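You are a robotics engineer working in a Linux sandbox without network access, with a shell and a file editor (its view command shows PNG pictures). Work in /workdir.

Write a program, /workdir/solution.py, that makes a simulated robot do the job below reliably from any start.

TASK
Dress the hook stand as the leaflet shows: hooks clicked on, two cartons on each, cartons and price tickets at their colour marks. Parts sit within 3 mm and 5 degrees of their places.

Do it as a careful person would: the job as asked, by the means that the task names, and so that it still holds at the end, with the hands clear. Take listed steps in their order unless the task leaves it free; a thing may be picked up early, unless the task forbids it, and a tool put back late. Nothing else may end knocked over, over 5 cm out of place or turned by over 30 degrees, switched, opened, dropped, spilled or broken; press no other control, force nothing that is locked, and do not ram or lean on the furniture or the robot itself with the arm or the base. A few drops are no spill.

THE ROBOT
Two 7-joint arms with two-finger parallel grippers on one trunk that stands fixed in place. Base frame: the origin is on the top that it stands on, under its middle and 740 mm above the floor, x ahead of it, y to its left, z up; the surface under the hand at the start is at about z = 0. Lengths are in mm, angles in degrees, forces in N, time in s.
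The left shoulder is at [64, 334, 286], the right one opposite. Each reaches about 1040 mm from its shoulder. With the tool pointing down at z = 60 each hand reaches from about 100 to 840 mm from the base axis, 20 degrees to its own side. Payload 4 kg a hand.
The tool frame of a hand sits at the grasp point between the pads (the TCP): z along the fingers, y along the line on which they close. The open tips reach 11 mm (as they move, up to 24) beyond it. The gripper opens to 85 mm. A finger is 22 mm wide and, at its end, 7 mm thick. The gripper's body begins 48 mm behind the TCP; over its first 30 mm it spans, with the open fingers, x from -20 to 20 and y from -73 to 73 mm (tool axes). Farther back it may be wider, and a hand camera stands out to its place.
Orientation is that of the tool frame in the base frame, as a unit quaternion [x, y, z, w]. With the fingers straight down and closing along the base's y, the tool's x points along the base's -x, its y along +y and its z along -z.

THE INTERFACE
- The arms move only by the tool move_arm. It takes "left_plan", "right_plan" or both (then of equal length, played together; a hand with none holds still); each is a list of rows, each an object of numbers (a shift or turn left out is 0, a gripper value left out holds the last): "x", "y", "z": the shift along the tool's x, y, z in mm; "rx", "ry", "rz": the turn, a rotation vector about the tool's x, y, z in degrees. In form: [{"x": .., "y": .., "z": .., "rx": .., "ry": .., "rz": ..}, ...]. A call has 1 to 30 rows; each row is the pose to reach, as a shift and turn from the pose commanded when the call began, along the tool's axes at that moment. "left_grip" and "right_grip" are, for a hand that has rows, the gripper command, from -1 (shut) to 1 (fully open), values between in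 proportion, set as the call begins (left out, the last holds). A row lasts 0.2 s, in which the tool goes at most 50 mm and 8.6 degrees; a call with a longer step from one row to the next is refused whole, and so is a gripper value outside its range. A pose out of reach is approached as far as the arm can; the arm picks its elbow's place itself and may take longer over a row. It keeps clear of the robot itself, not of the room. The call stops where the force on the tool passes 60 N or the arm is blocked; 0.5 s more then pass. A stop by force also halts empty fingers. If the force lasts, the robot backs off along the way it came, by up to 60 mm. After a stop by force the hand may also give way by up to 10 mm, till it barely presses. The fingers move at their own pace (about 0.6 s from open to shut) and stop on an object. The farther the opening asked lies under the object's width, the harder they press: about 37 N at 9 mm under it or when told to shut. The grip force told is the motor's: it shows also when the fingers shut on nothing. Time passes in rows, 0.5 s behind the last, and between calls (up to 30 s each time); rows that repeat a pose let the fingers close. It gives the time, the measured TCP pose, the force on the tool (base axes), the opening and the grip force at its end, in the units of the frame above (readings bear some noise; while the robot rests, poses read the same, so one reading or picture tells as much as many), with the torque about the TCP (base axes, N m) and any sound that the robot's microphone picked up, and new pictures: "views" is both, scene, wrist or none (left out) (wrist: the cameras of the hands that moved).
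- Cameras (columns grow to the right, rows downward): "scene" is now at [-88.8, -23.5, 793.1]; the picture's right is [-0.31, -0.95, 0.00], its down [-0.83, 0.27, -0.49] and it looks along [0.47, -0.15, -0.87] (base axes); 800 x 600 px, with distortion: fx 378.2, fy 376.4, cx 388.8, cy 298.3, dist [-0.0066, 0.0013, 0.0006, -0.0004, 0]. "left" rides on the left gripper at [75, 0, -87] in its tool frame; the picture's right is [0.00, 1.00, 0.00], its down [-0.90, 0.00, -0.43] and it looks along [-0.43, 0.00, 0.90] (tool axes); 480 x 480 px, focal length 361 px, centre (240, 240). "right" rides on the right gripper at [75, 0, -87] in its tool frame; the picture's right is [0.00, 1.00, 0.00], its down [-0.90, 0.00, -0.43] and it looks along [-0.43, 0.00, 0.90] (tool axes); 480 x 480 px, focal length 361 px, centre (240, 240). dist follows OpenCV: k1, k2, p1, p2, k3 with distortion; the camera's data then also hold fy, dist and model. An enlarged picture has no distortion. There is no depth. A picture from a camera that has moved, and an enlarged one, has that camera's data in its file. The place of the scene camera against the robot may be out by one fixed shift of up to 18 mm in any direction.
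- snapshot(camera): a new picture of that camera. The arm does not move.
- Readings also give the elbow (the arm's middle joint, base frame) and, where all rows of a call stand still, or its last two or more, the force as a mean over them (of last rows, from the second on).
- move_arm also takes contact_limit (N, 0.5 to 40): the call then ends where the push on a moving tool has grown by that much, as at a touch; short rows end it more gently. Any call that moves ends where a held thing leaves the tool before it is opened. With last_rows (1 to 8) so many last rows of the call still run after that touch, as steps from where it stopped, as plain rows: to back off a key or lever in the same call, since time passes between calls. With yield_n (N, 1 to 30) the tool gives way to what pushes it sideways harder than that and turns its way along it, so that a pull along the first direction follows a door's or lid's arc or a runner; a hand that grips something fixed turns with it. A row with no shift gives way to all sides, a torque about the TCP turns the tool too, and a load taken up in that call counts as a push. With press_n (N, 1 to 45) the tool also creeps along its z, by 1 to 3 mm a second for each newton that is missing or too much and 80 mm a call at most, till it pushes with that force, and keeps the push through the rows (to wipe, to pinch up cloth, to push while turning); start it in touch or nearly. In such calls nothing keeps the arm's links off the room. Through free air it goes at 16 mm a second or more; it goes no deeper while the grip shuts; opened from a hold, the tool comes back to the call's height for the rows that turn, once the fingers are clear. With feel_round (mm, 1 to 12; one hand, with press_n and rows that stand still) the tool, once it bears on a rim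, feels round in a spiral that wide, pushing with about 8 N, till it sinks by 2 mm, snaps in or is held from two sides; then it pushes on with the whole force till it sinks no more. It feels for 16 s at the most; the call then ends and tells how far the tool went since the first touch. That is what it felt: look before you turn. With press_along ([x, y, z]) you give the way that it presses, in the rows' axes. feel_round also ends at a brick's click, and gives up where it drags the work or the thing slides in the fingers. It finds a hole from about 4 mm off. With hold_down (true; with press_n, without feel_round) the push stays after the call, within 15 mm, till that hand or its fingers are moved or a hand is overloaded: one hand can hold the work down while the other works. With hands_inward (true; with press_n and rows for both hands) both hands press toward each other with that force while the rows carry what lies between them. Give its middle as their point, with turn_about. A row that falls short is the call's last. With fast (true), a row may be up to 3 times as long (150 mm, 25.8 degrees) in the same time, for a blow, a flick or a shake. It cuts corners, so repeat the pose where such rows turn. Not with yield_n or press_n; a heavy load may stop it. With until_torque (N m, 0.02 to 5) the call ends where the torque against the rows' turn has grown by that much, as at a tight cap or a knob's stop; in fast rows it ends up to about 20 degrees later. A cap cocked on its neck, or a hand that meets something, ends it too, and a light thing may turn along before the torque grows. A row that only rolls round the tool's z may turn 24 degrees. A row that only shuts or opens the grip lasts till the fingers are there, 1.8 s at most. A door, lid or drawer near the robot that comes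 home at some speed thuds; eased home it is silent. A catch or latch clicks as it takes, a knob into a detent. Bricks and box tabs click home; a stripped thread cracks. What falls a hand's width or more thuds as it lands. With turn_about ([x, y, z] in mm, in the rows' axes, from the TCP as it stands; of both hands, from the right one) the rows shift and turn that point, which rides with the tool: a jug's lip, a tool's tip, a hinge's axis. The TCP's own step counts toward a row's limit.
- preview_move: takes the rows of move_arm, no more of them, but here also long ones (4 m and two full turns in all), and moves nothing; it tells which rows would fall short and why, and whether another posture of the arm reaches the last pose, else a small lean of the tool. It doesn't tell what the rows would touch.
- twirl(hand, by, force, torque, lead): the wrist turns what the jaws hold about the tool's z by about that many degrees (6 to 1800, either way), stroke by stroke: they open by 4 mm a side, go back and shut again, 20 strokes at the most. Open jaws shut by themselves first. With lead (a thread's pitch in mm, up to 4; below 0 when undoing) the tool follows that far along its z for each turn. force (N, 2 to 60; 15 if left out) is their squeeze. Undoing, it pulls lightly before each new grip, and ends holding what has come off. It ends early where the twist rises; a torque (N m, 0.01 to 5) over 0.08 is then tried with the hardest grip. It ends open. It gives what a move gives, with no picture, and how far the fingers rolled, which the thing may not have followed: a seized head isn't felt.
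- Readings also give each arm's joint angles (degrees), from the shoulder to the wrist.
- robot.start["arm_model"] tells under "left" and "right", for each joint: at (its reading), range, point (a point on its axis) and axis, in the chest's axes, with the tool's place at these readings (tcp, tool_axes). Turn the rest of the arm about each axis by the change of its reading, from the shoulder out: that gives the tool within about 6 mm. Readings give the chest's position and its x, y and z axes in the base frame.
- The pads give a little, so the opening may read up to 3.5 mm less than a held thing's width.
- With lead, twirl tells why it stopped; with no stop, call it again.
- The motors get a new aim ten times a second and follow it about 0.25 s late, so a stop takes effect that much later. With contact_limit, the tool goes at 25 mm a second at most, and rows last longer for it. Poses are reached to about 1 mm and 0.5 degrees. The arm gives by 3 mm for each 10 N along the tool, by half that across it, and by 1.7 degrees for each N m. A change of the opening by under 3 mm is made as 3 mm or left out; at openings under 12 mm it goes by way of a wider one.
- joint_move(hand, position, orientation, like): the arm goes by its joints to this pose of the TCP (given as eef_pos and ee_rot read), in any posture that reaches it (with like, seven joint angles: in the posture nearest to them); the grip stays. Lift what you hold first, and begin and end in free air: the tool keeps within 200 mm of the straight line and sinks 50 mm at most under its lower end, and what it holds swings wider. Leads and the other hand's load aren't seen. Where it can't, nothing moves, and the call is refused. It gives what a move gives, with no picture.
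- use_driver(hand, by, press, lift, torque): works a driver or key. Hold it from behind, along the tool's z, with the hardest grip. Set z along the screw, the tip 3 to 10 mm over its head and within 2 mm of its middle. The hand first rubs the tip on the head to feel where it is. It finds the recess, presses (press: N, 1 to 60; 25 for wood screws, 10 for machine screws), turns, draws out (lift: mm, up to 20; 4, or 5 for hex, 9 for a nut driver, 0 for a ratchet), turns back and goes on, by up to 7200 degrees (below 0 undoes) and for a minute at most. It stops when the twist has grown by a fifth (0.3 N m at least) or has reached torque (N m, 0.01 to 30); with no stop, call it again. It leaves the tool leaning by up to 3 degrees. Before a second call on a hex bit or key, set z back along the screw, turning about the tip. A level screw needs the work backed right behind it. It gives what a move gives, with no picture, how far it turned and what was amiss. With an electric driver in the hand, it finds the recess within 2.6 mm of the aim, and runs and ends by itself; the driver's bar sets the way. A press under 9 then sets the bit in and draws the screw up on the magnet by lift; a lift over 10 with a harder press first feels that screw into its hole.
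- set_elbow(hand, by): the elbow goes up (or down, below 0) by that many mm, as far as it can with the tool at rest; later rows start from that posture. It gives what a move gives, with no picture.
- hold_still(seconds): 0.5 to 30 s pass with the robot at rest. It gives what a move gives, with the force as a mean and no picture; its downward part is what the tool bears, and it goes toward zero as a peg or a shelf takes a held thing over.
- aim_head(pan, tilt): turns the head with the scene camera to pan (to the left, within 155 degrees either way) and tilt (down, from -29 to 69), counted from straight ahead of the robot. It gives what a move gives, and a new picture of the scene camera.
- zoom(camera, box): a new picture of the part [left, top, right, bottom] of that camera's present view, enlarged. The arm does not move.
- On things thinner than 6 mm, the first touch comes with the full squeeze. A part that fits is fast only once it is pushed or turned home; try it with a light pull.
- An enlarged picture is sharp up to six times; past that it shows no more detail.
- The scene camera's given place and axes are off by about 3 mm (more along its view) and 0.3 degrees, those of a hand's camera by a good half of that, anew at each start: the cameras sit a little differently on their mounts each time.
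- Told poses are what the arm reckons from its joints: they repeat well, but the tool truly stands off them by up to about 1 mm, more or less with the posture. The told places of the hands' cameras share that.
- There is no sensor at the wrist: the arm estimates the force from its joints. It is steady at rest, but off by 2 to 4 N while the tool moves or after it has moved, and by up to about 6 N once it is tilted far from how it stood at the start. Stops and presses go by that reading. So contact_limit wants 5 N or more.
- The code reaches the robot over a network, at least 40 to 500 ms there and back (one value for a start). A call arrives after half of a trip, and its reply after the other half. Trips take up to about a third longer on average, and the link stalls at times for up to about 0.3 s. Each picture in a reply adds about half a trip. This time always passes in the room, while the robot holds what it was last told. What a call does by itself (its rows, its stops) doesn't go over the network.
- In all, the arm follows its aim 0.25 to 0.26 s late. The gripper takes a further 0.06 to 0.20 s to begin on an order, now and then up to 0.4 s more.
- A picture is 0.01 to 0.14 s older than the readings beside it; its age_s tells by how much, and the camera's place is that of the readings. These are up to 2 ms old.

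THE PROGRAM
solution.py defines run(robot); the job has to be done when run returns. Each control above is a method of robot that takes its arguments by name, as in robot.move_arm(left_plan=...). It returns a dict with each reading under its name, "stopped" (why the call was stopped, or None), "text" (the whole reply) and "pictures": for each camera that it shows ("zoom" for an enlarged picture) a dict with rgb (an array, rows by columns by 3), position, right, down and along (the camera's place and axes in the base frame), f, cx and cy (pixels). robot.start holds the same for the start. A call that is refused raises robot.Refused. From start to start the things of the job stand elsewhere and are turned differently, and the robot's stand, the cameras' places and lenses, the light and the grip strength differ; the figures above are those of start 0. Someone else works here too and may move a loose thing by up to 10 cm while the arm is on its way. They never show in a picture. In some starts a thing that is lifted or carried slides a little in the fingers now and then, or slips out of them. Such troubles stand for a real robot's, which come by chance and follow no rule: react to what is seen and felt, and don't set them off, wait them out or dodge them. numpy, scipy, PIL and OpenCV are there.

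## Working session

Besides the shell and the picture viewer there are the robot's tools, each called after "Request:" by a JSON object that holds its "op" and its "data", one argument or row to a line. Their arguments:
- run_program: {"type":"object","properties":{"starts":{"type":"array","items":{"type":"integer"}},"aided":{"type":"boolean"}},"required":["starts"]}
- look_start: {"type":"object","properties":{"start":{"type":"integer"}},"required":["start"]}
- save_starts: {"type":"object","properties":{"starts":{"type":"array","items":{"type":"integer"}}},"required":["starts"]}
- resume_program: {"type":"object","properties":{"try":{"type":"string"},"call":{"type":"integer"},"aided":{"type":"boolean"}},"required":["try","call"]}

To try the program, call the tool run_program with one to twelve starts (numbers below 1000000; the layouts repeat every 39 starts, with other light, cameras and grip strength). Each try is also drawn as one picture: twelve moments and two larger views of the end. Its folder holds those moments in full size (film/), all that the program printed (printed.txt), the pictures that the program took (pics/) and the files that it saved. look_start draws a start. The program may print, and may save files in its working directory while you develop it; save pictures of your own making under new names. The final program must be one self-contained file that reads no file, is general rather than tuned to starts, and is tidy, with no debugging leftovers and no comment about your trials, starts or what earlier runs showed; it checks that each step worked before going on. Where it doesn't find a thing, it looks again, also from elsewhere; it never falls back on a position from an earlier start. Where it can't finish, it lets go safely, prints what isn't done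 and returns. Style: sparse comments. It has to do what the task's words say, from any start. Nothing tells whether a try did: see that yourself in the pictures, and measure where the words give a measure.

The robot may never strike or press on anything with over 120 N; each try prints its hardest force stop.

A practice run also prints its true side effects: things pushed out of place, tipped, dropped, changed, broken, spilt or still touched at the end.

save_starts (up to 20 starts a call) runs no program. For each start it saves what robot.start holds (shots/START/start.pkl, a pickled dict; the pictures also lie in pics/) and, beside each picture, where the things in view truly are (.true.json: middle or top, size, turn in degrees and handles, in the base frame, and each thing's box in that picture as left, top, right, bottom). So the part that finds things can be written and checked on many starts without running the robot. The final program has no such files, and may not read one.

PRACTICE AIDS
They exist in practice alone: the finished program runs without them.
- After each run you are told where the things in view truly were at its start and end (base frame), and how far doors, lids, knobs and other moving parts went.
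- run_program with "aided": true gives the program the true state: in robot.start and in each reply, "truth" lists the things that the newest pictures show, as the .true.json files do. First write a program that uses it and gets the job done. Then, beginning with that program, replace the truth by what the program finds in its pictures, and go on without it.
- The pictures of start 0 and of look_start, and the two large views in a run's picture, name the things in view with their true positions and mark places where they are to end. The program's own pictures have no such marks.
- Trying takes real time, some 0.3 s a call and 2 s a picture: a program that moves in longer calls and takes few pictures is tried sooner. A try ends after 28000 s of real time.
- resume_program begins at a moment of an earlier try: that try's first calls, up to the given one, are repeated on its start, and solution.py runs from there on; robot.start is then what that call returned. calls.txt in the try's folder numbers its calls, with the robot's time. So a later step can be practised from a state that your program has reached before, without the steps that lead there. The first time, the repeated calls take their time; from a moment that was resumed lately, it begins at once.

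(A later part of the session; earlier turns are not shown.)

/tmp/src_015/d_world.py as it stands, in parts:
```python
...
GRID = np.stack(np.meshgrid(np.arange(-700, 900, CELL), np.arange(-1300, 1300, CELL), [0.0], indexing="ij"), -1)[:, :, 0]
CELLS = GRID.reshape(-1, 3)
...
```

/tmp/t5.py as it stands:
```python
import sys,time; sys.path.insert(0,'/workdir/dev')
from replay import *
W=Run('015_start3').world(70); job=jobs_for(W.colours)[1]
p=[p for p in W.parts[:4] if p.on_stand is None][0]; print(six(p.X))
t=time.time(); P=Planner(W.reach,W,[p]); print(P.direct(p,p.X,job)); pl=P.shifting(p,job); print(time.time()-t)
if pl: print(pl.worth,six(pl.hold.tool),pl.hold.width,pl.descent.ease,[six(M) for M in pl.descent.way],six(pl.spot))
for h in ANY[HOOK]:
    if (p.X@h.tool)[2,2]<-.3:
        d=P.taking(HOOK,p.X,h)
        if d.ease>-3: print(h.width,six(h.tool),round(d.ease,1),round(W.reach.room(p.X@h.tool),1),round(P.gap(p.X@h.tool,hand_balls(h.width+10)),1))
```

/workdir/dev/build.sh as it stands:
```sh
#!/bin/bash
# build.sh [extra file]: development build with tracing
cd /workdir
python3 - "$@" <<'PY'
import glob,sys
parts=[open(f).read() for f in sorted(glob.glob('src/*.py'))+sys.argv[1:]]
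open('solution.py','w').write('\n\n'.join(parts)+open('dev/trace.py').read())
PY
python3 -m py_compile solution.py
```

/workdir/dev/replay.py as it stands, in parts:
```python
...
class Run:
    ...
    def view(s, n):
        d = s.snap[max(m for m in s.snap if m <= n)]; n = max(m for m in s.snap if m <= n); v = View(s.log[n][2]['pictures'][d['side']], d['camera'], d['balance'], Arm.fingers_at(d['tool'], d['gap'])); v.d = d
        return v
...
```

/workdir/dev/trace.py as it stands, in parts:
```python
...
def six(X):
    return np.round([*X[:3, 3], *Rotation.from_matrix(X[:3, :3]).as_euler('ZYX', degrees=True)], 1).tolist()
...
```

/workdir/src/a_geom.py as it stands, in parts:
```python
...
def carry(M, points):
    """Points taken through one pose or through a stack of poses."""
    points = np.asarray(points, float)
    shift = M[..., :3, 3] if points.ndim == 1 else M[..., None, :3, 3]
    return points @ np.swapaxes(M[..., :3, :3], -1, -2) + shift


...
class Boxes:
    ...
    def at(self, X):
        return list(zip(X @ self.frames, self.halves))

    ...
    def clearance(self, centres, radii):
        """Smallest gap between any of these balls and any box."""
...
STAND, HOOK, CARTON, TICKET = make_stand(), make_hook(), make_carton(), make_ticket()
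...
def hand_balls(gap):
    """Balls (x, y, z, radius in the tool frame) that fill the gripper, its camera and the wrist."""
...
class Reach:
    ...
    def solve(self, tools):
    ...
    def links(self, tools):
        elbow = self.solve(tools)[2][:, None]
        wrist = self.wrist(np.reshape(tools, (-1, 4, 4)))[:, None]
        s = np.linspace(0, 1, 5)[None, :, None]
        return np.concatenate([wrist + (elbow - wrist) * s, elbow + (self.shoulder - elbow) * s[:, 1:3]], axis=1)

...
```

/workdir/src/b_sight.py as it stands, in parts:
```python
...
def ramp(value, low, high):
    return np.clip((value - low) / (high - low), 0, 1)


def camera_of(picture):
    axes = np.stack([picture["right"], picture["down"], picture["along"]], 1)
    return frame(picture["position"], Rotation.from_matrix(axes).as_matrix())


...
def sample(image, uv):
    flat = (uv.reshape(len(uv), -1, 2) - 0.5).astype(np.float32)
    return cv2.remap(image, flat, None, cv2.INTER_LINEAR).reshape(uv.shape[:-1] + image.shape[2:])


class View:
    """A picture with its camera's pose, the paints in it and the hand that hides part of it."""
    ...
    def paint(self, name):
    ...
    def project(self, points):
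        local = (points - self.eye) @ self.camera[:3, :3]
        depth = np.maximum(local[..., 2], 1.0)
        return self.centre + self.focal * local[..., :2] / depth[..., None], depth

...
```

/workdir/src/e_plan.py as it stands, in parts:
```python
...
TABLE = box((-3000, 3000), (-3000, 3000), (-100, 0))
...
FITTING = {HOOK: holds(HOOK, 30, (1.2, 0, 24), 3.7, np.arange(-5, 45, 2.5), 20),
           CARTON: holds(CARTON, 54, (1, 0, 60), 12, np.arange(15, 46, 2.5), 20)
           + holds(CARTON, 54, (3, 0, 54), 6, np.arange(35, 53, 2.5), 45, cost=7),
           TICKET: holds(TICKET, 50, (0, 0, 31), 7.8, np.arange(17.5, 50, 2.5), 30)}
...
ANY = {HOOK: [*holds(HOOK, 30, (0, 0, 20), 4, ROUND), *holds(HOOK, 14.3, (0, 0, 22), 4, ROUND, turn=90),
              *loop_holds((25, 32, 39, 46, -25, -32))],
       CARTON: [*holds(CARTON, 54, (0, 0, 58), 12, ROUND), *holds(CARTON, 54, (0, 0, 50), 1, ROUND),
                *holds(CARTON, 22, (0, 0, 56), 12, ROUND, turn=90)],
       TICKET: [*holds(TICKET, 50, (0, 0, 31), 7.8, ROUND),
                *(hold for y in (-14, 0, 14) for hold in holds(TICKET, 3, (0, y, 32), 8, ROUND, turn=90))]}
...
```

```bash
cd /workdir && cat >> /tmp/t5.py <<'E'
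for h in ANY[HOOK][::2]+FITTING[HOOK][::3]:
    T=p.X@h.tool
    if T[2,2]<-.3:
        q,room,_=W.reach.solve(T); b=hand_balls(h.width+10)
        g=[round(Boxes(x).clearance(carry(T,b[:,:3]),b[:,3])) for x in (W.strangers,W.own_base,STAND.solid.at(W.stand),[TABLE])]
        if room[0]>-12: print(h.width,six(h.tool),q[0].round(),round(room[0],1),g,round(P.tall.clearance(W.reach.links(T),50.)))
E
python3 /tmp/t5.py
```

```text
[90.8, -485.0, 0.2, -6.3, 5.6, -0.2]
None
0.1377716064453125
30 [-19.2, 0.0, 24.8, 0.0, -76.0, 180.0] [-156.   70.    0.  128.  -35.   56. -169.] -6.3 [-14, 29, 60, -1] -142
30 [-18.8, 0.0, 26.1, 0.0, -72.0, 180.0] [-156.   67.    0.  130.  -37.   52. -169.] -5.5 [-14, 30, 60, 7] -131
30 [-18.3, 0.0, 27.4, 0.0, -68.0, 180.0] [-154.   63.    0.  133.  -39.   49. -168.] -4.5 [-14, 30, 60, 10] -120
30 [-17.7, 0.0, 28.7, 0.0, -64.0, 180.0] [-153.   60.    0.  136.  -41.   45. -167.] -3.3 [-13, 30, 60, 10] -106
30 [-17.1, 0.0, 29.9, 0.0, -60.0, 180.0] [-152.   57.    0.  139.  -44.   42. -166.] -1.8 [-13, 30, 60, 11] -92
30 [-16.4, 0.0, 31.0, 0.0, -56.0, 180.0] [-150.   54.    0.  142.  -48.   38. -164.] 0.0 [-16, 31, 60, 11] -75
30 [-15.6, 0.0, 32.2, 0.0, -52.0, 180.0] [-148.   51.    0.  145.  -52.   35. -162.] -4.5 [-13, 31, 60, 11] -58
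30 [-14.7, 0.0, 33.2, 0.0, -48.0, 180.0] [-145.   48.    0.  147.  -57.   32. -160.] -11.2 [-16, 32, 60, 12] -38
30 [5.4, 0.0, 39.0, 0.0, 16.0, 180.0] [-48.  33.   0. 147.  42.  22.  -0.] -10.9 [-16, 45, 60, 14] 21
30 [6.8, 0.0, 38.6, 0.0, 20.0, 180.0] [-44.  35.   0. 145.  38.  26.   0.] -4.1 [-16, 48, 60, 14] 30
30 [8.0, 0.0, 38.0, 0.0, 24.0, 180.0] [-42.  37.   0. 142.  35.  30.   1.] 2.8 [-16, 52, 52, 13] 43
30 [9.3, 0.0, 37.4, 0.0, 28.0, 180.0] [-39.  40.   0. 139.  32.  35.   1.] 9.9 [-17, 54, 44, 13] 58
30 [10.5, 0.0, 36.7, 0.0, 32.0, 180.0] [-37.  43.   0. 136.  30.  39.   1.] 17.1 [-16, 57, 28, 12] 55
30 [11.6, 0.0, 36.0, 0.0, 36.0, 180.0] [-35.  46.   0. 133.  29.  43.   1.] 24.4 [-16, 59, 12, 12] 41
30 [12.7, 0.0, 35.1, 0.0, 40.0, 180.0] [-34.  48.   0. 130.  27.  47.   1.] 31.7 [-17, 60, -2, 11] 28
30 [13.7, 0.0, 34.2, 0.0, 44.0, 180.0] [-33.  51.   0. 127.  26.  51.   0.] 36.6 [-17, 60, -13, 11] 18
30 [14.7, 0.0, 33.2, 0.0, 48.0, 180.0] [-32.  55.   0. 124.  25.  55.   0.] 40.5 [-16, 60, -21, 5] 14
30 [15.6, 0.0, 32.2, 0.0, 52.0, 180.0] [-31.  58.   0. 122.  25.  58.   0.] 44.4 [-16, 60, -19, -5] 16
30 [16.4, 0.0, 31.0, 0.0, 56.0, 180.0] [-30.  61.   0. 119.  24.  62.   0.] 48.2 [-15, 60, -19, -15] 24
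30 [17.1, 0.0, 29.9, 0.0, 60.0, 180.0] [-30.  64.   0. 116.  23.  66.  -0.] 48.8 [-17, 60, -18, -25] 34
30 [17.7, 0.0, 28.7, 0.0, 64.0, 180.0] [-29.  67.   0. 113.  23.  70.  -0.] 47.4 [-16, 60, -17, -35] 43
14.3 [-0.0, -19.5, 28.3, 90.0, -72.0, 180.0] [-89.  70.   0.  97.  -5.  85. 173.] -3.4 [-50, 60, 60, -2] -52
14.3 [-0.0, -19.0, 29.7, 90.0, -68.0, 180.0] [-89.  67.   0. 100.  -5.  81. 173.] -3.3 [-52, 60, 60, 7] -52
14.3 [-0.0, -18.4, 31.0, 90.0, -64.0, 180.0] [-88.  64.   0. 103.  -5.  78. 172.] -3.2 [-55, 60, 60, 10] -55
14.3 [-0.0, -17.7, 32.2, 90.0, -60.0, 180.0] [-88.  61.   0. 106.  -5.  74. 172.] -3.1 [-58, 60, 60, 10] -58
14.3 [-0.0, -17.0, 33.5, 90.0, -56.0, 180.0] [-87.  57.   0. 109.  -5.  70. 172.] -3.0 [-57, 60, 60, 11] -59
14.3 [-0.0, -16.1, 34.6, 90.0, -52.0, 180.0] [-87.  54.   0. 112.  -5.  66. 172.] -2.8 [-54, 60, 60, 11] -56
14.3 [-0.0, -15.2, 35.7, 90.0, -48.0, 180.0] [-86.  51.   0. 115.  -4.  61. 171.] -2.5 [-50, 60, 60, 11] -52
14.3 [-0.0, -14.2, 36.7, 90.0, -44.0, 180.0] [-85.  48.   0. 118.  -4.  57. 171.] -2.3 [-49, 60, 60, 12] -51
14.3 [-0.0, -13.2, 37.7, 90.0, -40.0, 180.0] [-85.  45.   0. 122.  -4.  53. 170.] -2.0 [-52, 60, 60, 12] -54
14.3 [-0.0, -12.0, 38.6, 90.0, -36.0, 180.0] [-84.  43.   0. 125.  -4.  48. 169.] -1.6 [-55, 60, 60, 12] -42
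14.3 [-0.0, -10.9, 39.4, 90.0, -32.0, 180.0] [-83.  40.   0. 128.  -3.  44. 168.] -1.1 [-58, 60, 60, 13] -29
14.3 [-0.0, -9.6, 40.1, 90.0, -28.0, 180.0] [-82.  37.   0. 132.  -3.  39. 167.] -0.5 [-55, 60, 60, 13] -17
14.3 [-0.0, -8.3, 40.7, 90.0, -24.0, 180.0] [-81.  35.   0. 135.  -2.  35. 165.] 0.3 [-49, 60, 60, 14] -7
14.3 [-0.0, -7.0, 41.2, 90.0, -20.0, 180.0] [-79.  32.   0. 139.  -1.  30. 163.] 1.4 [-48, 53, 60, 14] 1
14.3 [-0.0, -5.6, 41.7, 90.0, -16.0, 180.0] [-78.  30.   0. 142.   0.  24. 160.] 2.2 [-44, 43, 60, 15] 8
14.3 [-0.0, -4.3, 42.0, 90.0, -12.0, 180.0] [-76.  28.   0. 146.   3.  19. 156.] -6.6 [-40, 33, 60, 15] 14
14.3 [-0.0, 19.5, 28.3, 90.0, 72.0, 180.0] [ 64.  85.   0. 146.  42.  26. -28.] -7.2 [37, -39, 60, -39] 60
20 [50.1, 0.0, 30.6, 0.0, 20.0, 180.0] [-39.  38.   0. 139.  29.  29.   4.] 11.1 [-17, 60, 18, 1] 60
20 [52.7, 0.0, 30.6, 0.0, 27.0, 180.0] [-35.  42.   0. 133.  26.  37.   4.] 23.1 [-17, 60, 3, 1] 60
20 [55.2, 0.0, 30.1, 0.0, 34.0, 180.0] [-33.  46.   0. 128.  24.  45.   3.] 31.0 [-13, 60, -13, 1] 45
20 [57.5, 0.0, 29.3, 0.0, 41.0, 180.0] [-31.  51.   0. 122.  22.  53.   3.] 38.6 [-12, 60, -20, 1] 40
20 [70.0, 0.0, 32.3, 0.0, 20.0, 180.0] [-37.  38.   0. 135.  25.  31.   6.] 17.3 [-11, 60, -2, 0] 60
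20 [72.7, 0.0, 32.3, 0.0, 27.0, 180.0] [-34.  42.   0. 130.  23.  40.   5.] 25.8 [-7, 60, -17, 1] 60
20 [75.1, 0.0, 31.9, 0.0, 34.0, 180.0] [-31.  47.   0. 124.  21.  48.   5.] 33.8 [-2, 60, -20, 1] 54
20 [77.4, 0.0, 31.1, 0.0, 41.0, 180.0] [-29.  52.   0. 119.  20.  56.   4.] 41.5 [2, 60, -19, 1] 55
30 [7.2, 0.0, 43.1, 0.0, 17.5, 180.0] [-46.  32.   0. 146.  38.  24.   2.] -7.5 [-16, 47, 60, 18] 28
30 [8.1, 0.0, 42.8, -180.0, -20.0, -180.0] [ -44.   34.    0.  144.   36.   27. -178.] -5.9 [-16, 49, 60, 18] 33
30 [9.7, 0.0, 42.2, 0.0, 25.0, 180.0] [-41.  37.   0. 141.  33.  32.   2.] 5.3 [-17, 53, 48, 17] 49
30 [10.5, 0.0, 41.8, -180.0, -27.5, -180.0] [ -39.   39.    0.  139.   32.   35. -178.] -6.1 [-17, 55, 47, 17] 58
30 [12.0, 0.0, 40.9, 0.0, 32.5, 180.0] [-37.  42.   0. 136.  29.  40.   1.] 18.7 [-16, 58, 27, 16] 57
30 [12.7, 0.0, 40.4, -180.0, -35.0, -180.0] [ -36.   44.    0.  134.   28.   43. -179.] -6.3 [-16, 59, 17, 16] 49
30 [14.1, 0.0, 39.4, 0.0, 40.0, 180.0] [-34.  48.   0. 130.  27.  48.   1.] 32.2 [-19, 60, -1, 16] 32
30 [14.7, 0.0, 38.8, -180.0, -42.5, -180.0] [ -33.   50.    0.  128.   26.   50. -179.] -6.5 [-17, 60, -9, 15] 25
```

```bash
cd /workdir && cat > /tmp/cv.py <<'E'
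import sys,time; sys.path.insert(0,'/workdir/dev')
from replay import *
LV=np.arange(0,300,20.); VOX=CELLS[None]+LV[:,None,None]*(0,0,1)
for run,last in (('015_start3',19),('015_start5',9),('015_start2',9),('015_start1',7)):
    r=Run(run); p=r.log[0][2]['pictures']['scene']; V=[View(p,camera_of(p))]+[r.view(n) for n in sorted(r.snap) if n<=last]
    clear=np.zeros(VOX.shape[:2],bool)
    for v in V:
        uv,depth=v.project(VOX); paint=cv2.blur(v.paint("table")*ramp(v.light,-.9,-.6),(7,7))
        clear|=(sample(paint,uv)>.93)&(depth>20)&(depth<1100)
    h=((~clear)*(LV[:,None]+20)).max(0).reshape(GRID.shape[:2]); h[clear[0].reshape(h.shape)]=0
    print(run,len(V)); xs=GRID[:,0,0]; ys=GRID[0,:,1]
    J=[j for j in range(len(ys)) if -1000<=ys[j]<=-400][::-1]
    print('     ',' '.join(f'{-ys[j]/10:2.0f}' for j in J))
    for i in [i for i in range(len(xs)) if -200<=xs[i]<=200][::-1]: print(f'{xs[i]:5.0f}',' '.join(f'{h[i,j]/10:2.0f}' if h[i,j] else ' .' for j in J))
E
python3 /tmp/cv.py
```

```text
015_start3 12
      40 42 44 46 48 50 52 54 56 58 60 62 64 66 68 70 72 74 76 78 80 82 84 86 88 90 92 94 96 98 100
  200  .  .  .  .  .  .  .  .  .  .  .  .  .  .  .  .  .  .  .  .  .  .  .  .  .  .  .  .  .  . 30
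  180  .  .  .  .  .  .  .  .  .  .  .  .  .  .  .  .  .  .  .  .  .  .  .  .  .  .  .  .  .  . 30
  160  .  .  .  .  . 30  . 30 30 30 30 30 24 30 30 30 30 30 30 30 30 30 30 30 30 30 30 30  .  . 30
  140  .  .  .  .  . 30  . 30 30 30 26 20 14 30 30 30 30 30 30 30 30 30 30 30 30 30 30 30 28  . 30
  120  .  .  .  . 30 30  . 30 28 22 16 16 16 30 30 30 30 30 30 30 30 30 30 30 30 30 30 30 24  . 30
  100  .  .  .  . 30 30  . 24 22 22 22 22 22 30 30 30 30 30 30 30 30 30 30 30 30 30 30 30 28  . 30
   80  .  .  .  . 30 28  . 28 28 28 30 30 30 30 30 30 30 30 30 30 30 30 30 30 30 30 30 30 26  . 30
   60  .  .  .  .  .  .  . 30 30 30 30 30 30 30 30 30 30 30 30 30 30 30 30 30 30 30 30 30 30  . 30
   40  .  .  .  .  .  .  . 30 30 30 30 30 30 30 30 30 30 26 30 30 30 28 28 28 28 30 30 30 30  . 30
   20  .  .  .  .  .  .  . 30 30 30 30 30 30 30 30 30 30 30 30 30 30 30 30 30 30 30 30 30 30  . 30
    0  .  .  .  .  .  .  . 30 30 30 30 30 30 30 30 30 30 30 30 30 30 30 30 30 28 30 30 30 30  . 30
  -20  .  .  .  .  .  .  . 30 30 30 30 30 30 30 30 30 30 30 30 30 30 30 30 30 30 30 30 30 30  . 30
  -40  .  .  .  .  .  .  .  .  .  .  .  .  .  . 30 30 30 30 30 30 30 30 30 30 30 30 30 30  .  . 30
  -60  .  .  .  .  .  .  .  .  .  .  .  .  .  .  . 30 30 30 30 30 30 30 30  . 30 30 30  .  .  . 30
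  -80  .  .  .  .  .  .  .  .  .  .  .  .  .  .  . 10 12 30 30 30 30 30  .  . 30  .  .  .  .  . 30
 -100  .  .  .  .  .  .  .  .  .  .  .  .  .  .  .  .  . 22 30 30 30 30 30 30  . 30 30  .  .  . 30
 -120  .  .  .  .  .  .  .  .  .  .  .  .  .  .  .  .  .  . 22 30 30 30 30 28 28 30  .  . 30 30 30
 -140  .  .  .  .  .  .  .  .  .  .  .  .  .  .  .  .  . 30 30 30 30 30 30 30 30 30 30 30 30 30 30
 -160  .  .  .  .  .  .  .  .  .  .  .  .  .  .  .  .  .  .  .  .  .  .  .  .  .  .  .  .  .  . 30
 -180  .  .  .  .  .  .  .  .  .  .  .  .  .  .  .  .  .  .  .  .  .  .  .  .  .  .  .  .  .  . 30
 -200  .  .  .  .  .  .  .  .  .  .  .  .  .  .  .  .  .  .  .  .  .  .  .  . 30 30 30 30 30 30 30
015_start5 7
      40 42 44 46 48 50 52 54 56 58 60 62 64 66 68 70 72 74 76 78 80 82 84 86 88 90 92 94 96 98 100
  200  .  .  .  .  .  .  .  .  .  .  .  .  .  .  . 30 30  6  .  .  .  .  .  .  .  .  .  .  .  . 30
  180  .  .  .  .  .  .  .  .  .  .  . 30  .  .  . 30  .  .  .  .  .  .  .  .  .  .  .  .  .  . 30
  160  .  .  .  .  .  . 30 30  .  . 30 30  .  .  .  .  .  .  .  .  .  .  .  .  .  .  .  .  .  . 30
  140  .  .  .  .  .  . 30 30  . 30 30  4  .  .  .  .  .  .  .  .  .  .  .  .  .  .  .  .  .  . 30
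  120  .  .  .  .  .  .  .  .  .  .  .  .  .  .  .  .  .  .  .  .  .  .  .  .  .  .  .  .  .  . 30
  100  .  .  .  .  .  .  .  .  .  .  .  .  .  .  .  .  .  .  .  .  .  .  .  .  .  .  .  .  .  . 30
   80  .  .  .  . 24 18  .  .  .  .  .  .  .  .  .  .  .  .  .  .  .  .  .  .  .  .  .  .  .  . 30
   60  .  .  .  . 16 10  8  6  6  .  .  .  .  .  .  .  .  .  .  .  .  .  .  .  .  .  .  .  .  . 30
   40  .  .  .  . 16 14 12 12 10  8  6  6  .  .  .  .  .  .  .  .  .  .  .  .  .  .  .  .  .  . 30
   20  .  .  . 22 20 18 16 16 14 12 12 10  8 30 30 30  .  .  .  .  .  .  .  .  .  .  .  .  .  . 30
    0  .  .  . 26 24 22 22 20 18  . 16 14 14 30 30 30 30 30 30  .  .  .  .  .  .  .  .  .  .  . 30
  -20  .  .  . 30 28 28 26 24 24 22  . 20 18 30 30 30 30 30 30 30 30 30  .  .  .  .  .  .  .  . 30
  -40  .  .  . 30 30 30 30 30 28  .  .  . 22 30 30 30 30 30 30 30 30 30 30 30 30  .  .  .  .  . 30
  -60  .  . 30 30 30 30 30 30  . 30 28 26 26 30 30 30 30 30 30 30 30 30 30 30 30  .  . 30 30  . 30
  -80  .  . 30 30 30 30 30 30 30 30 30 30 28 30 30 30 30 30 30 30 30 30 30 30 30 30 30 30 30 30 30
 -100  .  . 30 30 30 30 30 30 30 30 30 30 30 30 30 30 30 30 30 30 30 30 30 30 30 30 30 30 30 30 30
 -120  .  .  .  .  . 30 30 30 30 30 30 30 30 30 30 30 30 30 30 30 30 30 30 30 30 30 30 30 30 30 30
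 -140  .  .  .  .  .  .  . 30 30 30 28 26 26 30 30 30 30 30 30 30 30 30 30 30 30 30 30 30 30 30 30
 -160  .  .  .  .  .  .  .  .  .  . 28 26 24 30 30 30 30 30 30 30 30 30 30 30 30  .  .  .  .  . 30
 -180  .  .  .  .  .  .  .  .  .  .  . 22 22 30 30 30 30 30 30 30 30 30 30 30 30  .  .  .  .  . 30
 -200  .  .  .  .  .  .  .  .  .  .  .  .  . 30 30 30 30 30 30 30 30 30 30 30 30  .  .  .  .  . 30
015_start2 7
      40 42 44 46 48 50 52 54 56 58 60 62 64 66 68 70 72 74 76 78 80 82 84 86 88 90 92 94 96 98 100
  200 30 30 30  .  .  .  .  .  .  .  .  .  .  .  .  .  .  .  .  .  .  .  .  .  .  .  .  . 30 30 30
  180 30 30 30  .  .  .  .  .  .  . 14  .  .  .  .  .  .  .  .  .  .  .  .  .  .  .  .  . 30 30 30
  160  .  .  .  .  .  .  .  .  .  .  .  .  .  .  .  .  .  .  .  .  .  .  .  .  .  .  .  . 30 30 30
  140  .  .  .  .  .  .  .  .  .  . 14  .  .  .  .  .  .  .  .  .  .  .  .  .  .  .  . 30 30 30 30
  120  .  .  .  .  .  . 30 24  .  .  6  .  .  .  .  .  .  .  .  .  .  .  .  .  .  .  . 30 30 30 30
  100  .  .  .  .  .  . 20  .  .  4  6  .  .  .  .  .  .  .  .  .  .  .  .  .  .  .  . 30 30 30 30
   80  .  .  .  .  .  .  .  .  .  .  .  .  .  .  .  .  .  .  .  .  .  .  .  .  .  .  . 30 30 30 30
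   60  .  . 28 24 20 16  8  8  8  .  .  .  .  .  .  .  .  .  .  .  .  .  .  .  .  .  .  . 30 30 30
   40  .  . 24 18 16 16 16 14 14 14 12 30 30 30 30 30 30 30  .  .  . 30 30 30  .  .  .  . 30 30 30
   20  .  . 24 24 24 22 22 22 20 20 18 30 30 30 30 30 30 30 30 30 30 30 30 30 30 30 30  . 30 30 30
    0  .  . 30 30 30 28 28 28 26 26 26 30 30 30 30 30 30 30 30 30 30 30 30 30 30 30 30 30 30 30 30
  -20  . 30 30 30 30 30 30 30 30 30 28 30 30 30 30 30 30 30 30 30 30 30 30 30 30 30 30 30 30 30 30
  -40  . 30 30 30 30 30 30 30 30 30 30 30 30 30 30 30 30 30 30 30 30 30 30 30 30 30 30 30 30 30 30
  -60  . 30 30 30 30 30 30 30 30 30 30 30 30 30 30 30 30 30 30 30 30 30 30 30 30 30 30 30 30 30 30
  -80  . 30 30 30 30 30 30 30 30 30 30 30 30 30 30 30 30 30 30 30 30 30 30 30 30 30 30 30 30 30 30
 -100  . 30 30 30 30 30 30 30 30 28 28 30 30 30 30 30 30 30 30 30 30 30 30 30 30  .  . 30 30 30 30
 -120  .  .  .  .  . 30 30 30 28 26 24 30 30 30 30 30 30 30 30 30 30 30 30  .  .  .  .  . 30 30 30
 -140  .  .  .  .  .  .  .  .  .  . 24 30 30 30 30 30 30 30 30 30 30 30 30  .  .  .  . 30 30 30 30
 -160  .  .  .  .  .  .  .  .  .  .  .  .  .  .  .  .  .  .  . 30 30 30  .  .  .  .  . 30 30 30 30
 -180  .  .  .  .  .  .  .  .  .  .  .  .  .  .  .  .  .  .  .  .  .  .  .  .  .  .  .  . 30 30 30
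 -200  .  .  .  .  .  .  .  .  .  .  .  .  .  .  .  .  .  .  .  .  .  .  .  .  .  .  . 30 30 30 30
015_start1 6
      40 42 44 46 48 50 52 54 56 58 60 62 64 66 68 70 72 74 76 78 80 82 84 86 88 90 92 94 96 98 100
  200  .  .  .  .  .  .  .  . 30 30  . 30  4  .  .  .  .  .  .  .  .  .  .  .  .  .  .  .  .  . 30
  180  .  .  .  .  .  .  .  .  .  .  .  .  .  .  .  .  .  .  .  .  .  .  .  .  .  .  .  .  .  . 30
  160  .  .  .  .  .  .  .  .  .  .  .  .  .  .  .  .  .  .  .  .  .  .  .  .  .  .  .  .  .  . 30
  140  .  .  .  .  .  .  .  .  .  .  .  .  .  .  .  .  .  .  .  .  .  .  .  .  .  .  .  .  .  . 30
  120  .  .  .  .  .  .  .  .  .  .  .  .  .  .  .  .  .  .  .  .  .  .  .  .  .  .  .  .  .  . 30
  100  .  .  .  .  .  .  .  .  .  .  .  .  .  .  .  .  .  .  .  .  .  .  .  .  .  .  .  .  .  . 30
   80  .  .  .  .  .  .  .  .  .  .  .  .  .  .  .  .  .  .  .  .  . 30 30 30 30 30 30 30 30  . 30
   60  .  .  .  .  .  .  .  .  8 10 10 12 12 30 30 30 30 30 30 30 30 30 30 30 30 30 30 30 30  . 30
   40  .  .  .  .  .  .  .  . 22 22 24 24 26 30 30 30 30 30 30 30 30 30 30 30 30 30 30 30 30 30 30
   20  .  .  .  .  .  .  .  . 30 30 30 30 30 30 30 30 30 30 30 30 30 30 30 30 30 30 30 30 30 30 30
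    0  .  .  .  .  .  .  .  . 30 30 30 30 30 30 30 30 30 30 30 30 30 30 30 30 30 30 30 30 30 30 30
  -20  .  .  .  .  .  .  .  . 30 30 30 30 30 30 30 30 30 30 30 30 30 30 30 30 30 30 30 30 30 30 30
  -40  .  .  .  .  .  .  .  . 30 30 30 30 30 30 30 30 30 30 30 30 30 30 30 30 30 30 30 30 30 30 30
  -60  .  .  .  .  .  .  .  . 30 30 30 30 30 30 30 30 30 30 30 30 30 30 30 30 30 30 30 30 30 30 30
  -80  .  .  .  .  .  .  .  . 30 30 30 30 30 30 30 30 30 30 30 30 30 30 30 30 30 30 30 30 30 30 30
 -100  .  .  .  .  .  .  .  . 30 30 30 30 30 30 30 30 30 30 30 30 30 30 30 30 30 30 30 30 30 30 30
 -120  .  .  .  .  .  .  .  . 30 30 30 30 30 30 30 30 30 30 30 30 30 30 30 30 30 30 30 30 30 30 30
 -140  .  .  .  .  .  .  .  .  .  .  .  .  . 30 30 30 30 30 30 30 30 30 30 30 30 30 30 30 30  . 30
 -160  .  .  .  .  .  .  .  .  .  .  .  .  .  . 30 30 30 30 30 30 30 30 30 30 30 30 30 30 30 30 30
 -180  .  .  .  .  .  .  .  .  .  .  .  .  .  . 30 30 30 30 30 30 30 30 30 30 30 30 30 30 30 30 30
 -200  .  .  .  .  .  .  .  .  .  .  .  .  .  . 30 30 30 30 30 30 30 30 30 30 30 30 30 30 30 30 30
```

```bash
cd /workdir && dev/build.sh && rm -rf /tmp/src_016 && cp -r src /tmp/src_016
```

```text
(no output)
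```

Request:
{"op": "run_program", "data": {
  "starts": [2,4,5,6,7,8]
}}

```text
start 2: the program ran to its end; ended at 541 s after 251 calls; force stops 0; side effects: hung floss is still touched; picture: runs/016_start2/film.png
truly, at the start (base frame, mm): plaster carton middle [330.0, -603.0, 49.0], turned -37.0 degrees; plaster carton middle [234.0, 208.0, 49.0], turned -98.0 degrees; plaster ticket middle [3.0, -121.0, 27.0], turned 86.0 degrees; floss carton middle [348.0, 49.0, 49.0], turned 144.0 degrees; floss carton middle [244.0, -648.0, 49.0], turned 8.0 degrees; floss ticket middle [75.0, -127.0, 27.0], turned 86.0 degrees; bud carton middle [333.0, -772.0, 49.0], turned -91.0 degrees; bud carton middle [308.0, 107.0, 49.0], turned -13.0 degrees; bud ticket middle [-33.0, -118.0, 27.0], turned 86.0 degrees; hair tie carton middle [312.0, 297.0, 49.0], turned 173.0 degrees; hair tie carton middle [274.0, -535.0, 49.0], turned 15.0 degrees; hair tie ticket middle [39.0, -124.0, 27.0], turned 86.0 degrees; loop hook middle [384.0, -532.0, 11.0], turned 102.0 degrees; loop hook middle [142.0, -595.0, 11.0], turned 88.0 degrees; loop hook middle [256.0, -15.0, 11.0], turned 89.0 degrees; hook stand middle [255.0, -250.0, 90.0], turned 90.0 degrees
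truly, at the end (base frame, mm): plaster carton middle [260.0, -378.0, 119.0], turned -90.0 degrees; plaster carton middle [232.0, -379.0, 117.0], turned -90.0 degrees; plaster ticket middle [3.0, -121.0, 27.0], turned 86.0 degrees; floss carton middle [308.0, -294.0, 128.0], turned 91.0 degrees; floss carton middle [217.0, -293.0, 115.0], turned 90.0 degrees; floss ticket middle [75.0, -127.0, 27.0], turned 86.0 degrees; bud carton middle [333.0, -772.0, 49.0], turned -91.0 degrees; bud carton middle [234.0, -207.0, 117.0], turned -90.0 degrees; bud ticket middle [-33.0, -118.0, 27.0], turned 86.0 degrees; hair tie carton middle [312.0, 297.0, 49.0], turned 173.0 degrees; hair tie carton middle [232.0, -121.0, 116.0], turned 91.0 degrees; hair tie ticket middle [39.0, -124.0, 27.0], turned 86.0 degrees; loop hook middle [244.0, -379.0, 165.0], turned 90.0 degrees; loop hook middle [244.0, -121.0, 165.0], turned 90.0 degrees; loop hook middle [244.0, -293.0, 165.0], turned 90.0 degrees; loop hook middle [244.0, -207.0, 165.0], turned 90.0 degrees
there is nowhere to set the part down
left: ['front green carton', 'front blue carton', 'front yellow carton', 'red ticket', 'green ticket', 'blue ticket', 'yellow ticket']
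calls 251 clock 540.9 cpu 26

start 4: the program ran to its end; ended at 1008 s after 397 calls; force stops 0; side effects: none; picture: runs/016_start4/film.png
truly, at the start (base frame, mm): plaster carton middle [319.0, -648.0, 49.0], turned 146.0 degrees; plaster carton middle [197.0, 223.0, 49.0], turned 122.0 degrees; plaster ticket middle [-6.0, -115.0, 27.0], turned 71.0 degrees; floss carton middle [307.0, 90.0, 49.0], turned 104.0 degrees; floss carton middle [200.0, -774.0, 49.0], turned -134.0 degrees; floss ticket middle [62.0, -138.0, 27.0], turned 71.0 degrees; bud carton middle [308.0, -788.0, 49.0], turned 139.0 degrees; bud carton middle [141.0, 15.0, 49.0], turned 19.0 degrees; bud ticket middle [-40.0, -103.0, 27.0], turned 71.0 degrees; hair tie carton middle [274.0, 267.0, 49.0], turned 40.0 degrees; hair tie carton middle [212.0, -575.0, 49.0], turned -148.0 degrees; hair tie ticket middle [28.0, -126.0, 27.0], turned 71.0 degrees; loop hook middle [334.0, -531.0, 11.0], turned 73.0 degrees; loop hook middle [94.0, -519.0, 11.0], turned 81.0 degrees; loop hook middle [37.0, -602.0, 11.0], turned 114.0 degrees; loop hook middle [274.0, 1.0, 11.0], turned 93.0 degrees
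truly, at the end (base frame, mm): plaster carton middle [209.0, -379.0, 119.0], turned 91.0 degrees; plaster carton middle [181.0, -379.0, 116.0], turned 90.0 degrees; plaster ticket middle [-6.0, -115.0, 27.0], turned 71.0 degrees; floss carton middle [182.0, -293.0, 116.0], turned 90.0 degrees; floss carton middle [210.0, -293.0, 119.0], turned -90.0 degrees; floss ticket middle [62.0, -138.0, 27.0], turned 71.0 degrees; bud carton middle [182.0, -207.0, 116.0], turned 90.0 degrees; bud carton middle [220.0, 60.0, 49.0], turned -90.0 degrees; bud ticket middle [-40.0, -103.0, 27.0], turned 71.0 degrees; hair tie carton middle [182.0, -121.0, 116.0], turned 90.0 degrees; hair tie carton middle [210.0, -120.0, 119.0], turned -90.0 degrees; hair tie ticket middle [28.0, -126.0, 27.0], turned 71.0 degrees; loop hook middle [194.0, -379.0, 165.0], turned 90.0 degrees; loop hook middle [194.0, -121.0, 165.0], turned 89.0 degrees; loop hook middle [194.0, -207.0, 165.0], turned 90.0 degrees; loop hook middle [194.0, -292.0, 165.0], turned 91.0 degrees
the front blue carton can't be fitted
left: ['front blue carton', 'red ticket', 'green ticket', 'blue ticket', 'yellow ticket']
calls 396 clock 1007.6 cpu 107

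start 5: the program ran to its end; ended at 831 s after 281 calls; force stops 0; side effects: none; picture: runs/016_start5/film.png
truly, at the start (base frame, mm): plaster carton middle [386.0, -636.0, 49.0], turned -117.0 degrees; plaster carton middle [272.0, 233.0, 49.0], turned -46.0 degrees; plaster ticket middle [103.0, -150.0, 27.0], turned 110.0 degrees; floss carton middle [416.0, 53.0, 49.0], turned -39.0 degrees; floss carton middle [377.0, -711.0, 49.0], turned 58.0 degrees; floss ticket middle [171.0, -125.0, 27.0], turned 110.0 degrees; bud carton middle [285.0, -879.0, 49.0], turned -42.0 degrees; bud carton middle [264.0, 69.0, 49.0], turned -40.0 degrees; bud ticket middle [69.0, -162.0, 27.0], turned 110.0 degrees; hair tie carton middle [400.0, 194.0, 49.0], turned 67.0 degrees; hair tie carton middle [207.0, -707.0, 49.0], turned 68.0 degrees; hair tie ticket middle [137.0, -137.0, 27.0], turned 110.0 degrees; loop hook middle [407.0, -540.0, 11.0], turned 79.0 degrees; loop hook middle [329.0, -35.0, 11.0], turned 115.0 degrees; hook stand middle [305.0, -300.0, 90.0], turned 90.0 degrees
truly, at the end (base frame, mm): plaster carton middle [311.0, -429.0, 119.0], turned 90.0 degrees; plaster carton middle [283.0, -429.0, 117.0], turned 90.0 degrees; plaster ticket middle [374.0, -429.0, 31.0], turned 90.0 degrees; floss carton middle [282.0, -343.0, 116.0], turned -90.0 degrees; floss carton middle [311.0, -342.0, 119.0], turned 90.0 degrees; floss ticket middle [374.0, -343.0, 31.0], turned 90.0 degrees; bud carton middle [283.0, -257.0, 117.0], turned -90.0 degrees; bud carton middle [312.0, -256.0, 119.0], turned -90.0 degrees; bud ticket middle [373.0, -257.0, 31.0], turned 90.0 degrees; hair tie carton middle [283.0, -171.0, 117.0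], turned -90.0 degrees; hair tie carton middle [311.0, -171.0, 119.0], turned -90.0 degrees; hair tie ticket middle [373.0, -171.0, 31.0], turned 90.0 degrees; loop hook middle [294.0, -171.0, 165.0], turned 90.0 degrees; loop hook middle [294.0, -343.0, 165.0], turned 90.0 degrees; loop hook middle [294.0, -430.0, 165.0], turned 89.0 degrees; loop hook middle [294.0, -256.0, 165.0], turned 91.0 degrees
left: []
calls 281 clock 830.2 cpu 45

start 6: the program ran to its end; ended at 189 s after 94 calls; force stops 0; side effects: none; picture: runs/016_start6/film.png
truly, at the start (base frame, mm): plaster carton middle [449.0, -650.0, 49.0], turned 71.0 degrees; plaster carton middle [412.0, 239.0, 49.0], turned 111.0 degrees; plaster ticket middle [139.0, -13.0, 27.0], turned 100.0 degrees; floss carton middle [392.0, 23.0, 49.0], turned 101.0 degrees; floss carton middle [336.0, -720.0, 49.0], turned -75.0 degrees; floss ticket middle [210.0, -1.0, 27.0], turned 100.0 degrees; bud carton middle [446.0, -820.0, 49.0], turned -168.0 degrees; bud carton middle [400.0, 105.0, 49.0], turned 110.0 degrees; bud ticket middle [103.0, -19.0, 27.0], turned 100.0 degrees; hair tie carton middle [502.0, 157.0, 49.0], turned 33.0 degrees; hair tie carton middle [284.0, -567.0, 49.0], turned -92.0 degrees; hair tie ticket middle [174.0, -7.0, 27.0], turned 100.0 degrees; loop hook middle [455.0, -516.0, 11.0], turned 79.0 degrees; loop hook middle [316.0, -498.0, 11.0], turned 91.0 degrees; loop hook middle [488.0, -7.0, 11.0], turned 90.0 degrees; hook stand middle [355.0, -250.0, 90.0], turned 90.0 degrees
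truly, at the end (base frame, mm): plaster carton middle [449.0, -650.0, 49.0], turned 71.0 degrees; plaster carton middle [412.0, 239.0, 49.0], turned 111.0 degrees; plaster ticket middle [139.0, -13.0, 27.0], turned 100.0 degrees; floss carton middle [392.0, 23.0, 49.0], turned 101.0 degrees; floss carton middle [336.0, -720.0, 49.0], turned -75.0 degrees; floss ticket middle [210.0, -1.0, 27.0], turned 100.0 degrees; bud carton middle [446.0, -820.0, 49.0], turned -168.0 degrees; bud carton middle [400.0, 105.0, 49.0], turned 110.0 degrees; bud ticket middle [103.0, -19.0, 27.0], turned 100.0 degrees; hair tie carton middle [502.0, 157.0, 49.0], turned 33.0 degrees; hair tie carton middle [284.0, -567.0, 49.0], turned -92.0 degrees; hair tie ticket middle [174.0, -7.0, 27.0], turned 100.0 degrees; loop hook middle [344.0, -379.0, 165.0], turned 90.0 degrees; loop hook middle [316.0, -498.0, 11.0], turned 91.0 degrees; loop hook middle [344.0, -293.0, 165.0], turned 91.0 degrees; loop hook middle [488.0, -7.0, 11.0], turned 90.0 degrees
the hook at the blue mark can't be fitted
left: ['hook at the blue mark', 'hook at the yellow mark', 'back red carton', 'back green carton', 'back blue carton', 'back yellow carton', 'front red carton', 'front green carton', 'front blue carton', 'front yellow carton', 'red ticket', 'green ticket', 'blue ticket', 'yellow ticket']
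calls 94 clock 188.9 cpu 17

start 7: the program ran to its end; ended at 629 s after 301 calls; force stops 0; side effects: none; picture: runs/016_start7/film.png
truly, at the start (base frame, mm): plaster carton middle [420.0, -636.0, 49.0], turned 163.0 degrees; plaster carton middle [239.0, 128.0, 49.0], turned -178.0 degrees; plaster ticket middle [126.0, -2.0, 27.0], turned 125.0 degrees; floss carton middle [468.0, 0.0, 49.0], turned -77.0 degrees; floss ticket middle [186.0, 39.0, 27.0], turned 125.0 degrees; bud carton middle [286.0, -787.0, 49.0], turned 23.0 degrees; bud carton middle [430.0, 140.0, 49.0], turned -122.0 degrees; bud ticket middle [97.0, -23.0, 27.0], turned 125.0 degrees; hair tie carton middle [496.0, 92.0, 49.0], turned 61.0 degrees; hair tie carton middle [319.0, -647.0, 49.0], turned 93.0 degrees; hair tie ticket middle [156.0, 18.0, 27.0], turned 125.0 degrees; loop hook middle [479.0, -532.0, 11.0], turned 87.0 degrees; loop hook middle [316.0, -475.0, 11.0], turned 90.0 degrees; loop hook middle [230.0, -537.0, 11.0], turned 85.0 degrees; loop hook middle [349.0, -1.0, 11.0], turned 97.0 degrees; hook stand middle [355.0, -250.0, 90.0], turned 90.0 degrees
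truly, at the end (base frame, mm): plaster carton middle [332.0, -379.0, 116.0], turned 90.0 degrees; plaster carton middle [360.0, -379.0, 119.0], turned 90.0 degrees; plaster ticket middle [423.0, -380.0, 31.0], turned 90.0 degrees; floss carton middle [333.0, -294.0, 117.0], turned 90.0 degrees; floss carton middle [361.0, -294.0, 119.0], turned -90.0 degrees; floss ticket middle [423.0, -294.0, 31.0], turned 90.0 degrees; bud carton middle [332.0, -208.0, 116.0], turned 90.0 degrees; bud carton middle [361.0, -208.0, 119.0], turned 90.0 degrees; bud ticket middle [423.0, -208.0, 31.0], turned 90.0 degrees; hair tie carton middle [360.0, -121.0, 119.0], turned -90.0 degrees; hair tie carton middle [333.0, -121.0, 117.0], turned 90.0 degrees; hair tie ticket middle [423.0, -122.0, 31.0], turned 90.0 degrees; loop hook middle [344.0, -293.0, 165.0], turned 90.0 degrees; loop hook middle [344.0, -121.0, 165.0], turned 89.0 degrees; loop hook middle [344.0, -378.0, 165.0], turned 91.0 degrees; loop hook middle [344.0, -207.0, 165.0], turned 91.0 degrees
left: []
calls 301 clock 628.5 cpu 31

start 8: the program ran to its end; ended at 585 s after 214 calls; force stops 0; side effects: none; picture: runs/016_start8/film.png
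truly, at the start (base frame, mm): plaster carton middle [473.0, -616.0, 49.0], turned -144.0 degrees; plaster carton middle [481.0, 203.0, 49.0], turned 9.0 degrees; plaster ticket middle [160.0, 14.0, 27.0], turned 92.0 degrees; floss carton middle [456.0, 3.0, 49.0], turned 62.0 degrees; floss carton middle [321.0, -729.0, 49.0], turned -175.0 degrees; floss ticket middle [232.0, 17.0, 27.0], turned 92.0 degrees; bud carton middle [354.0, -640.0, 49.0], turned 5.0 degrees; bud carton middle [471.0, 109.0, 49.0], turned 43.0 degrees; bud ticket middle [124.0, 13.0, 27.0], turned 92.0 degrees; hair tie carton middle [392.0, 186.0, 49.0], turned -59.0 degrees; hair tie carton middle [354.0, -588.0, 49.0], turned -1.0 degrees; hair tie ticket middle [196.0, 16.0, 27.0], turned 92.0 degrees; loop hook middle [473.0, -505.0, 11.0], turned 80.0 degrees; loop hook middle [247.0, -510.0, 11.0], turned 108.0 degrees; loop hook middle [259.0, -572.0, 11.0], turned 91.0 degrees; loop hook middle [362.0, 21.0, 11.0], turned 74.0 degrees
truly, at the end (base frame, mm): plaster carton middle [332.0, -379.0, 116.0], turned -90.0 degrees; plaster carton middle [360.0, -379.0, 119.0], turned 90.0 degrees; plaster ticket middle [423.0, -379.0, 31.0], turned 90.0 degrees; floss carton middle [360.0, -292.0, 119.0], turned -90.0 degrees; floss carton middle [332.0, -293.0, 116.0], turned -89.0 degrees; floss ticket middle [423.0, -293.0, 31.0], turned 90.0 degrees; bud carton middle [333.0, -207.0, 117.0], turned 90.0 degrees; bud carton middle [360.0, -207.0, 119.0], turned -90.0 degrees; bud ticket middle [423.0, -207.0, 31.0], turned 90.0 degrees; hair tie carton middle [361.0, -121.0, 119.0], turned 90.0 degrees; hair tie carton middle [333.0, -122.0, 117.0], turned -90.0 degrees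; hair tie ticket middle [423.0, -120.0, 31.0], turned 90.0 degrees; loop hook middle [344.0, -379.0, 165.0], turned 89.0 degrees; loop hook middle [344.0, -206.0, 165.0], turned 91.0 degrees; loop hook middle [344.0, -121.0, 165.0], turned 89.0 degrees; loop hook middle [344.0, -293.0, 165.0], turned 90.0 degrees
left: []
calls 214 clock 585.1 cpu 31
```

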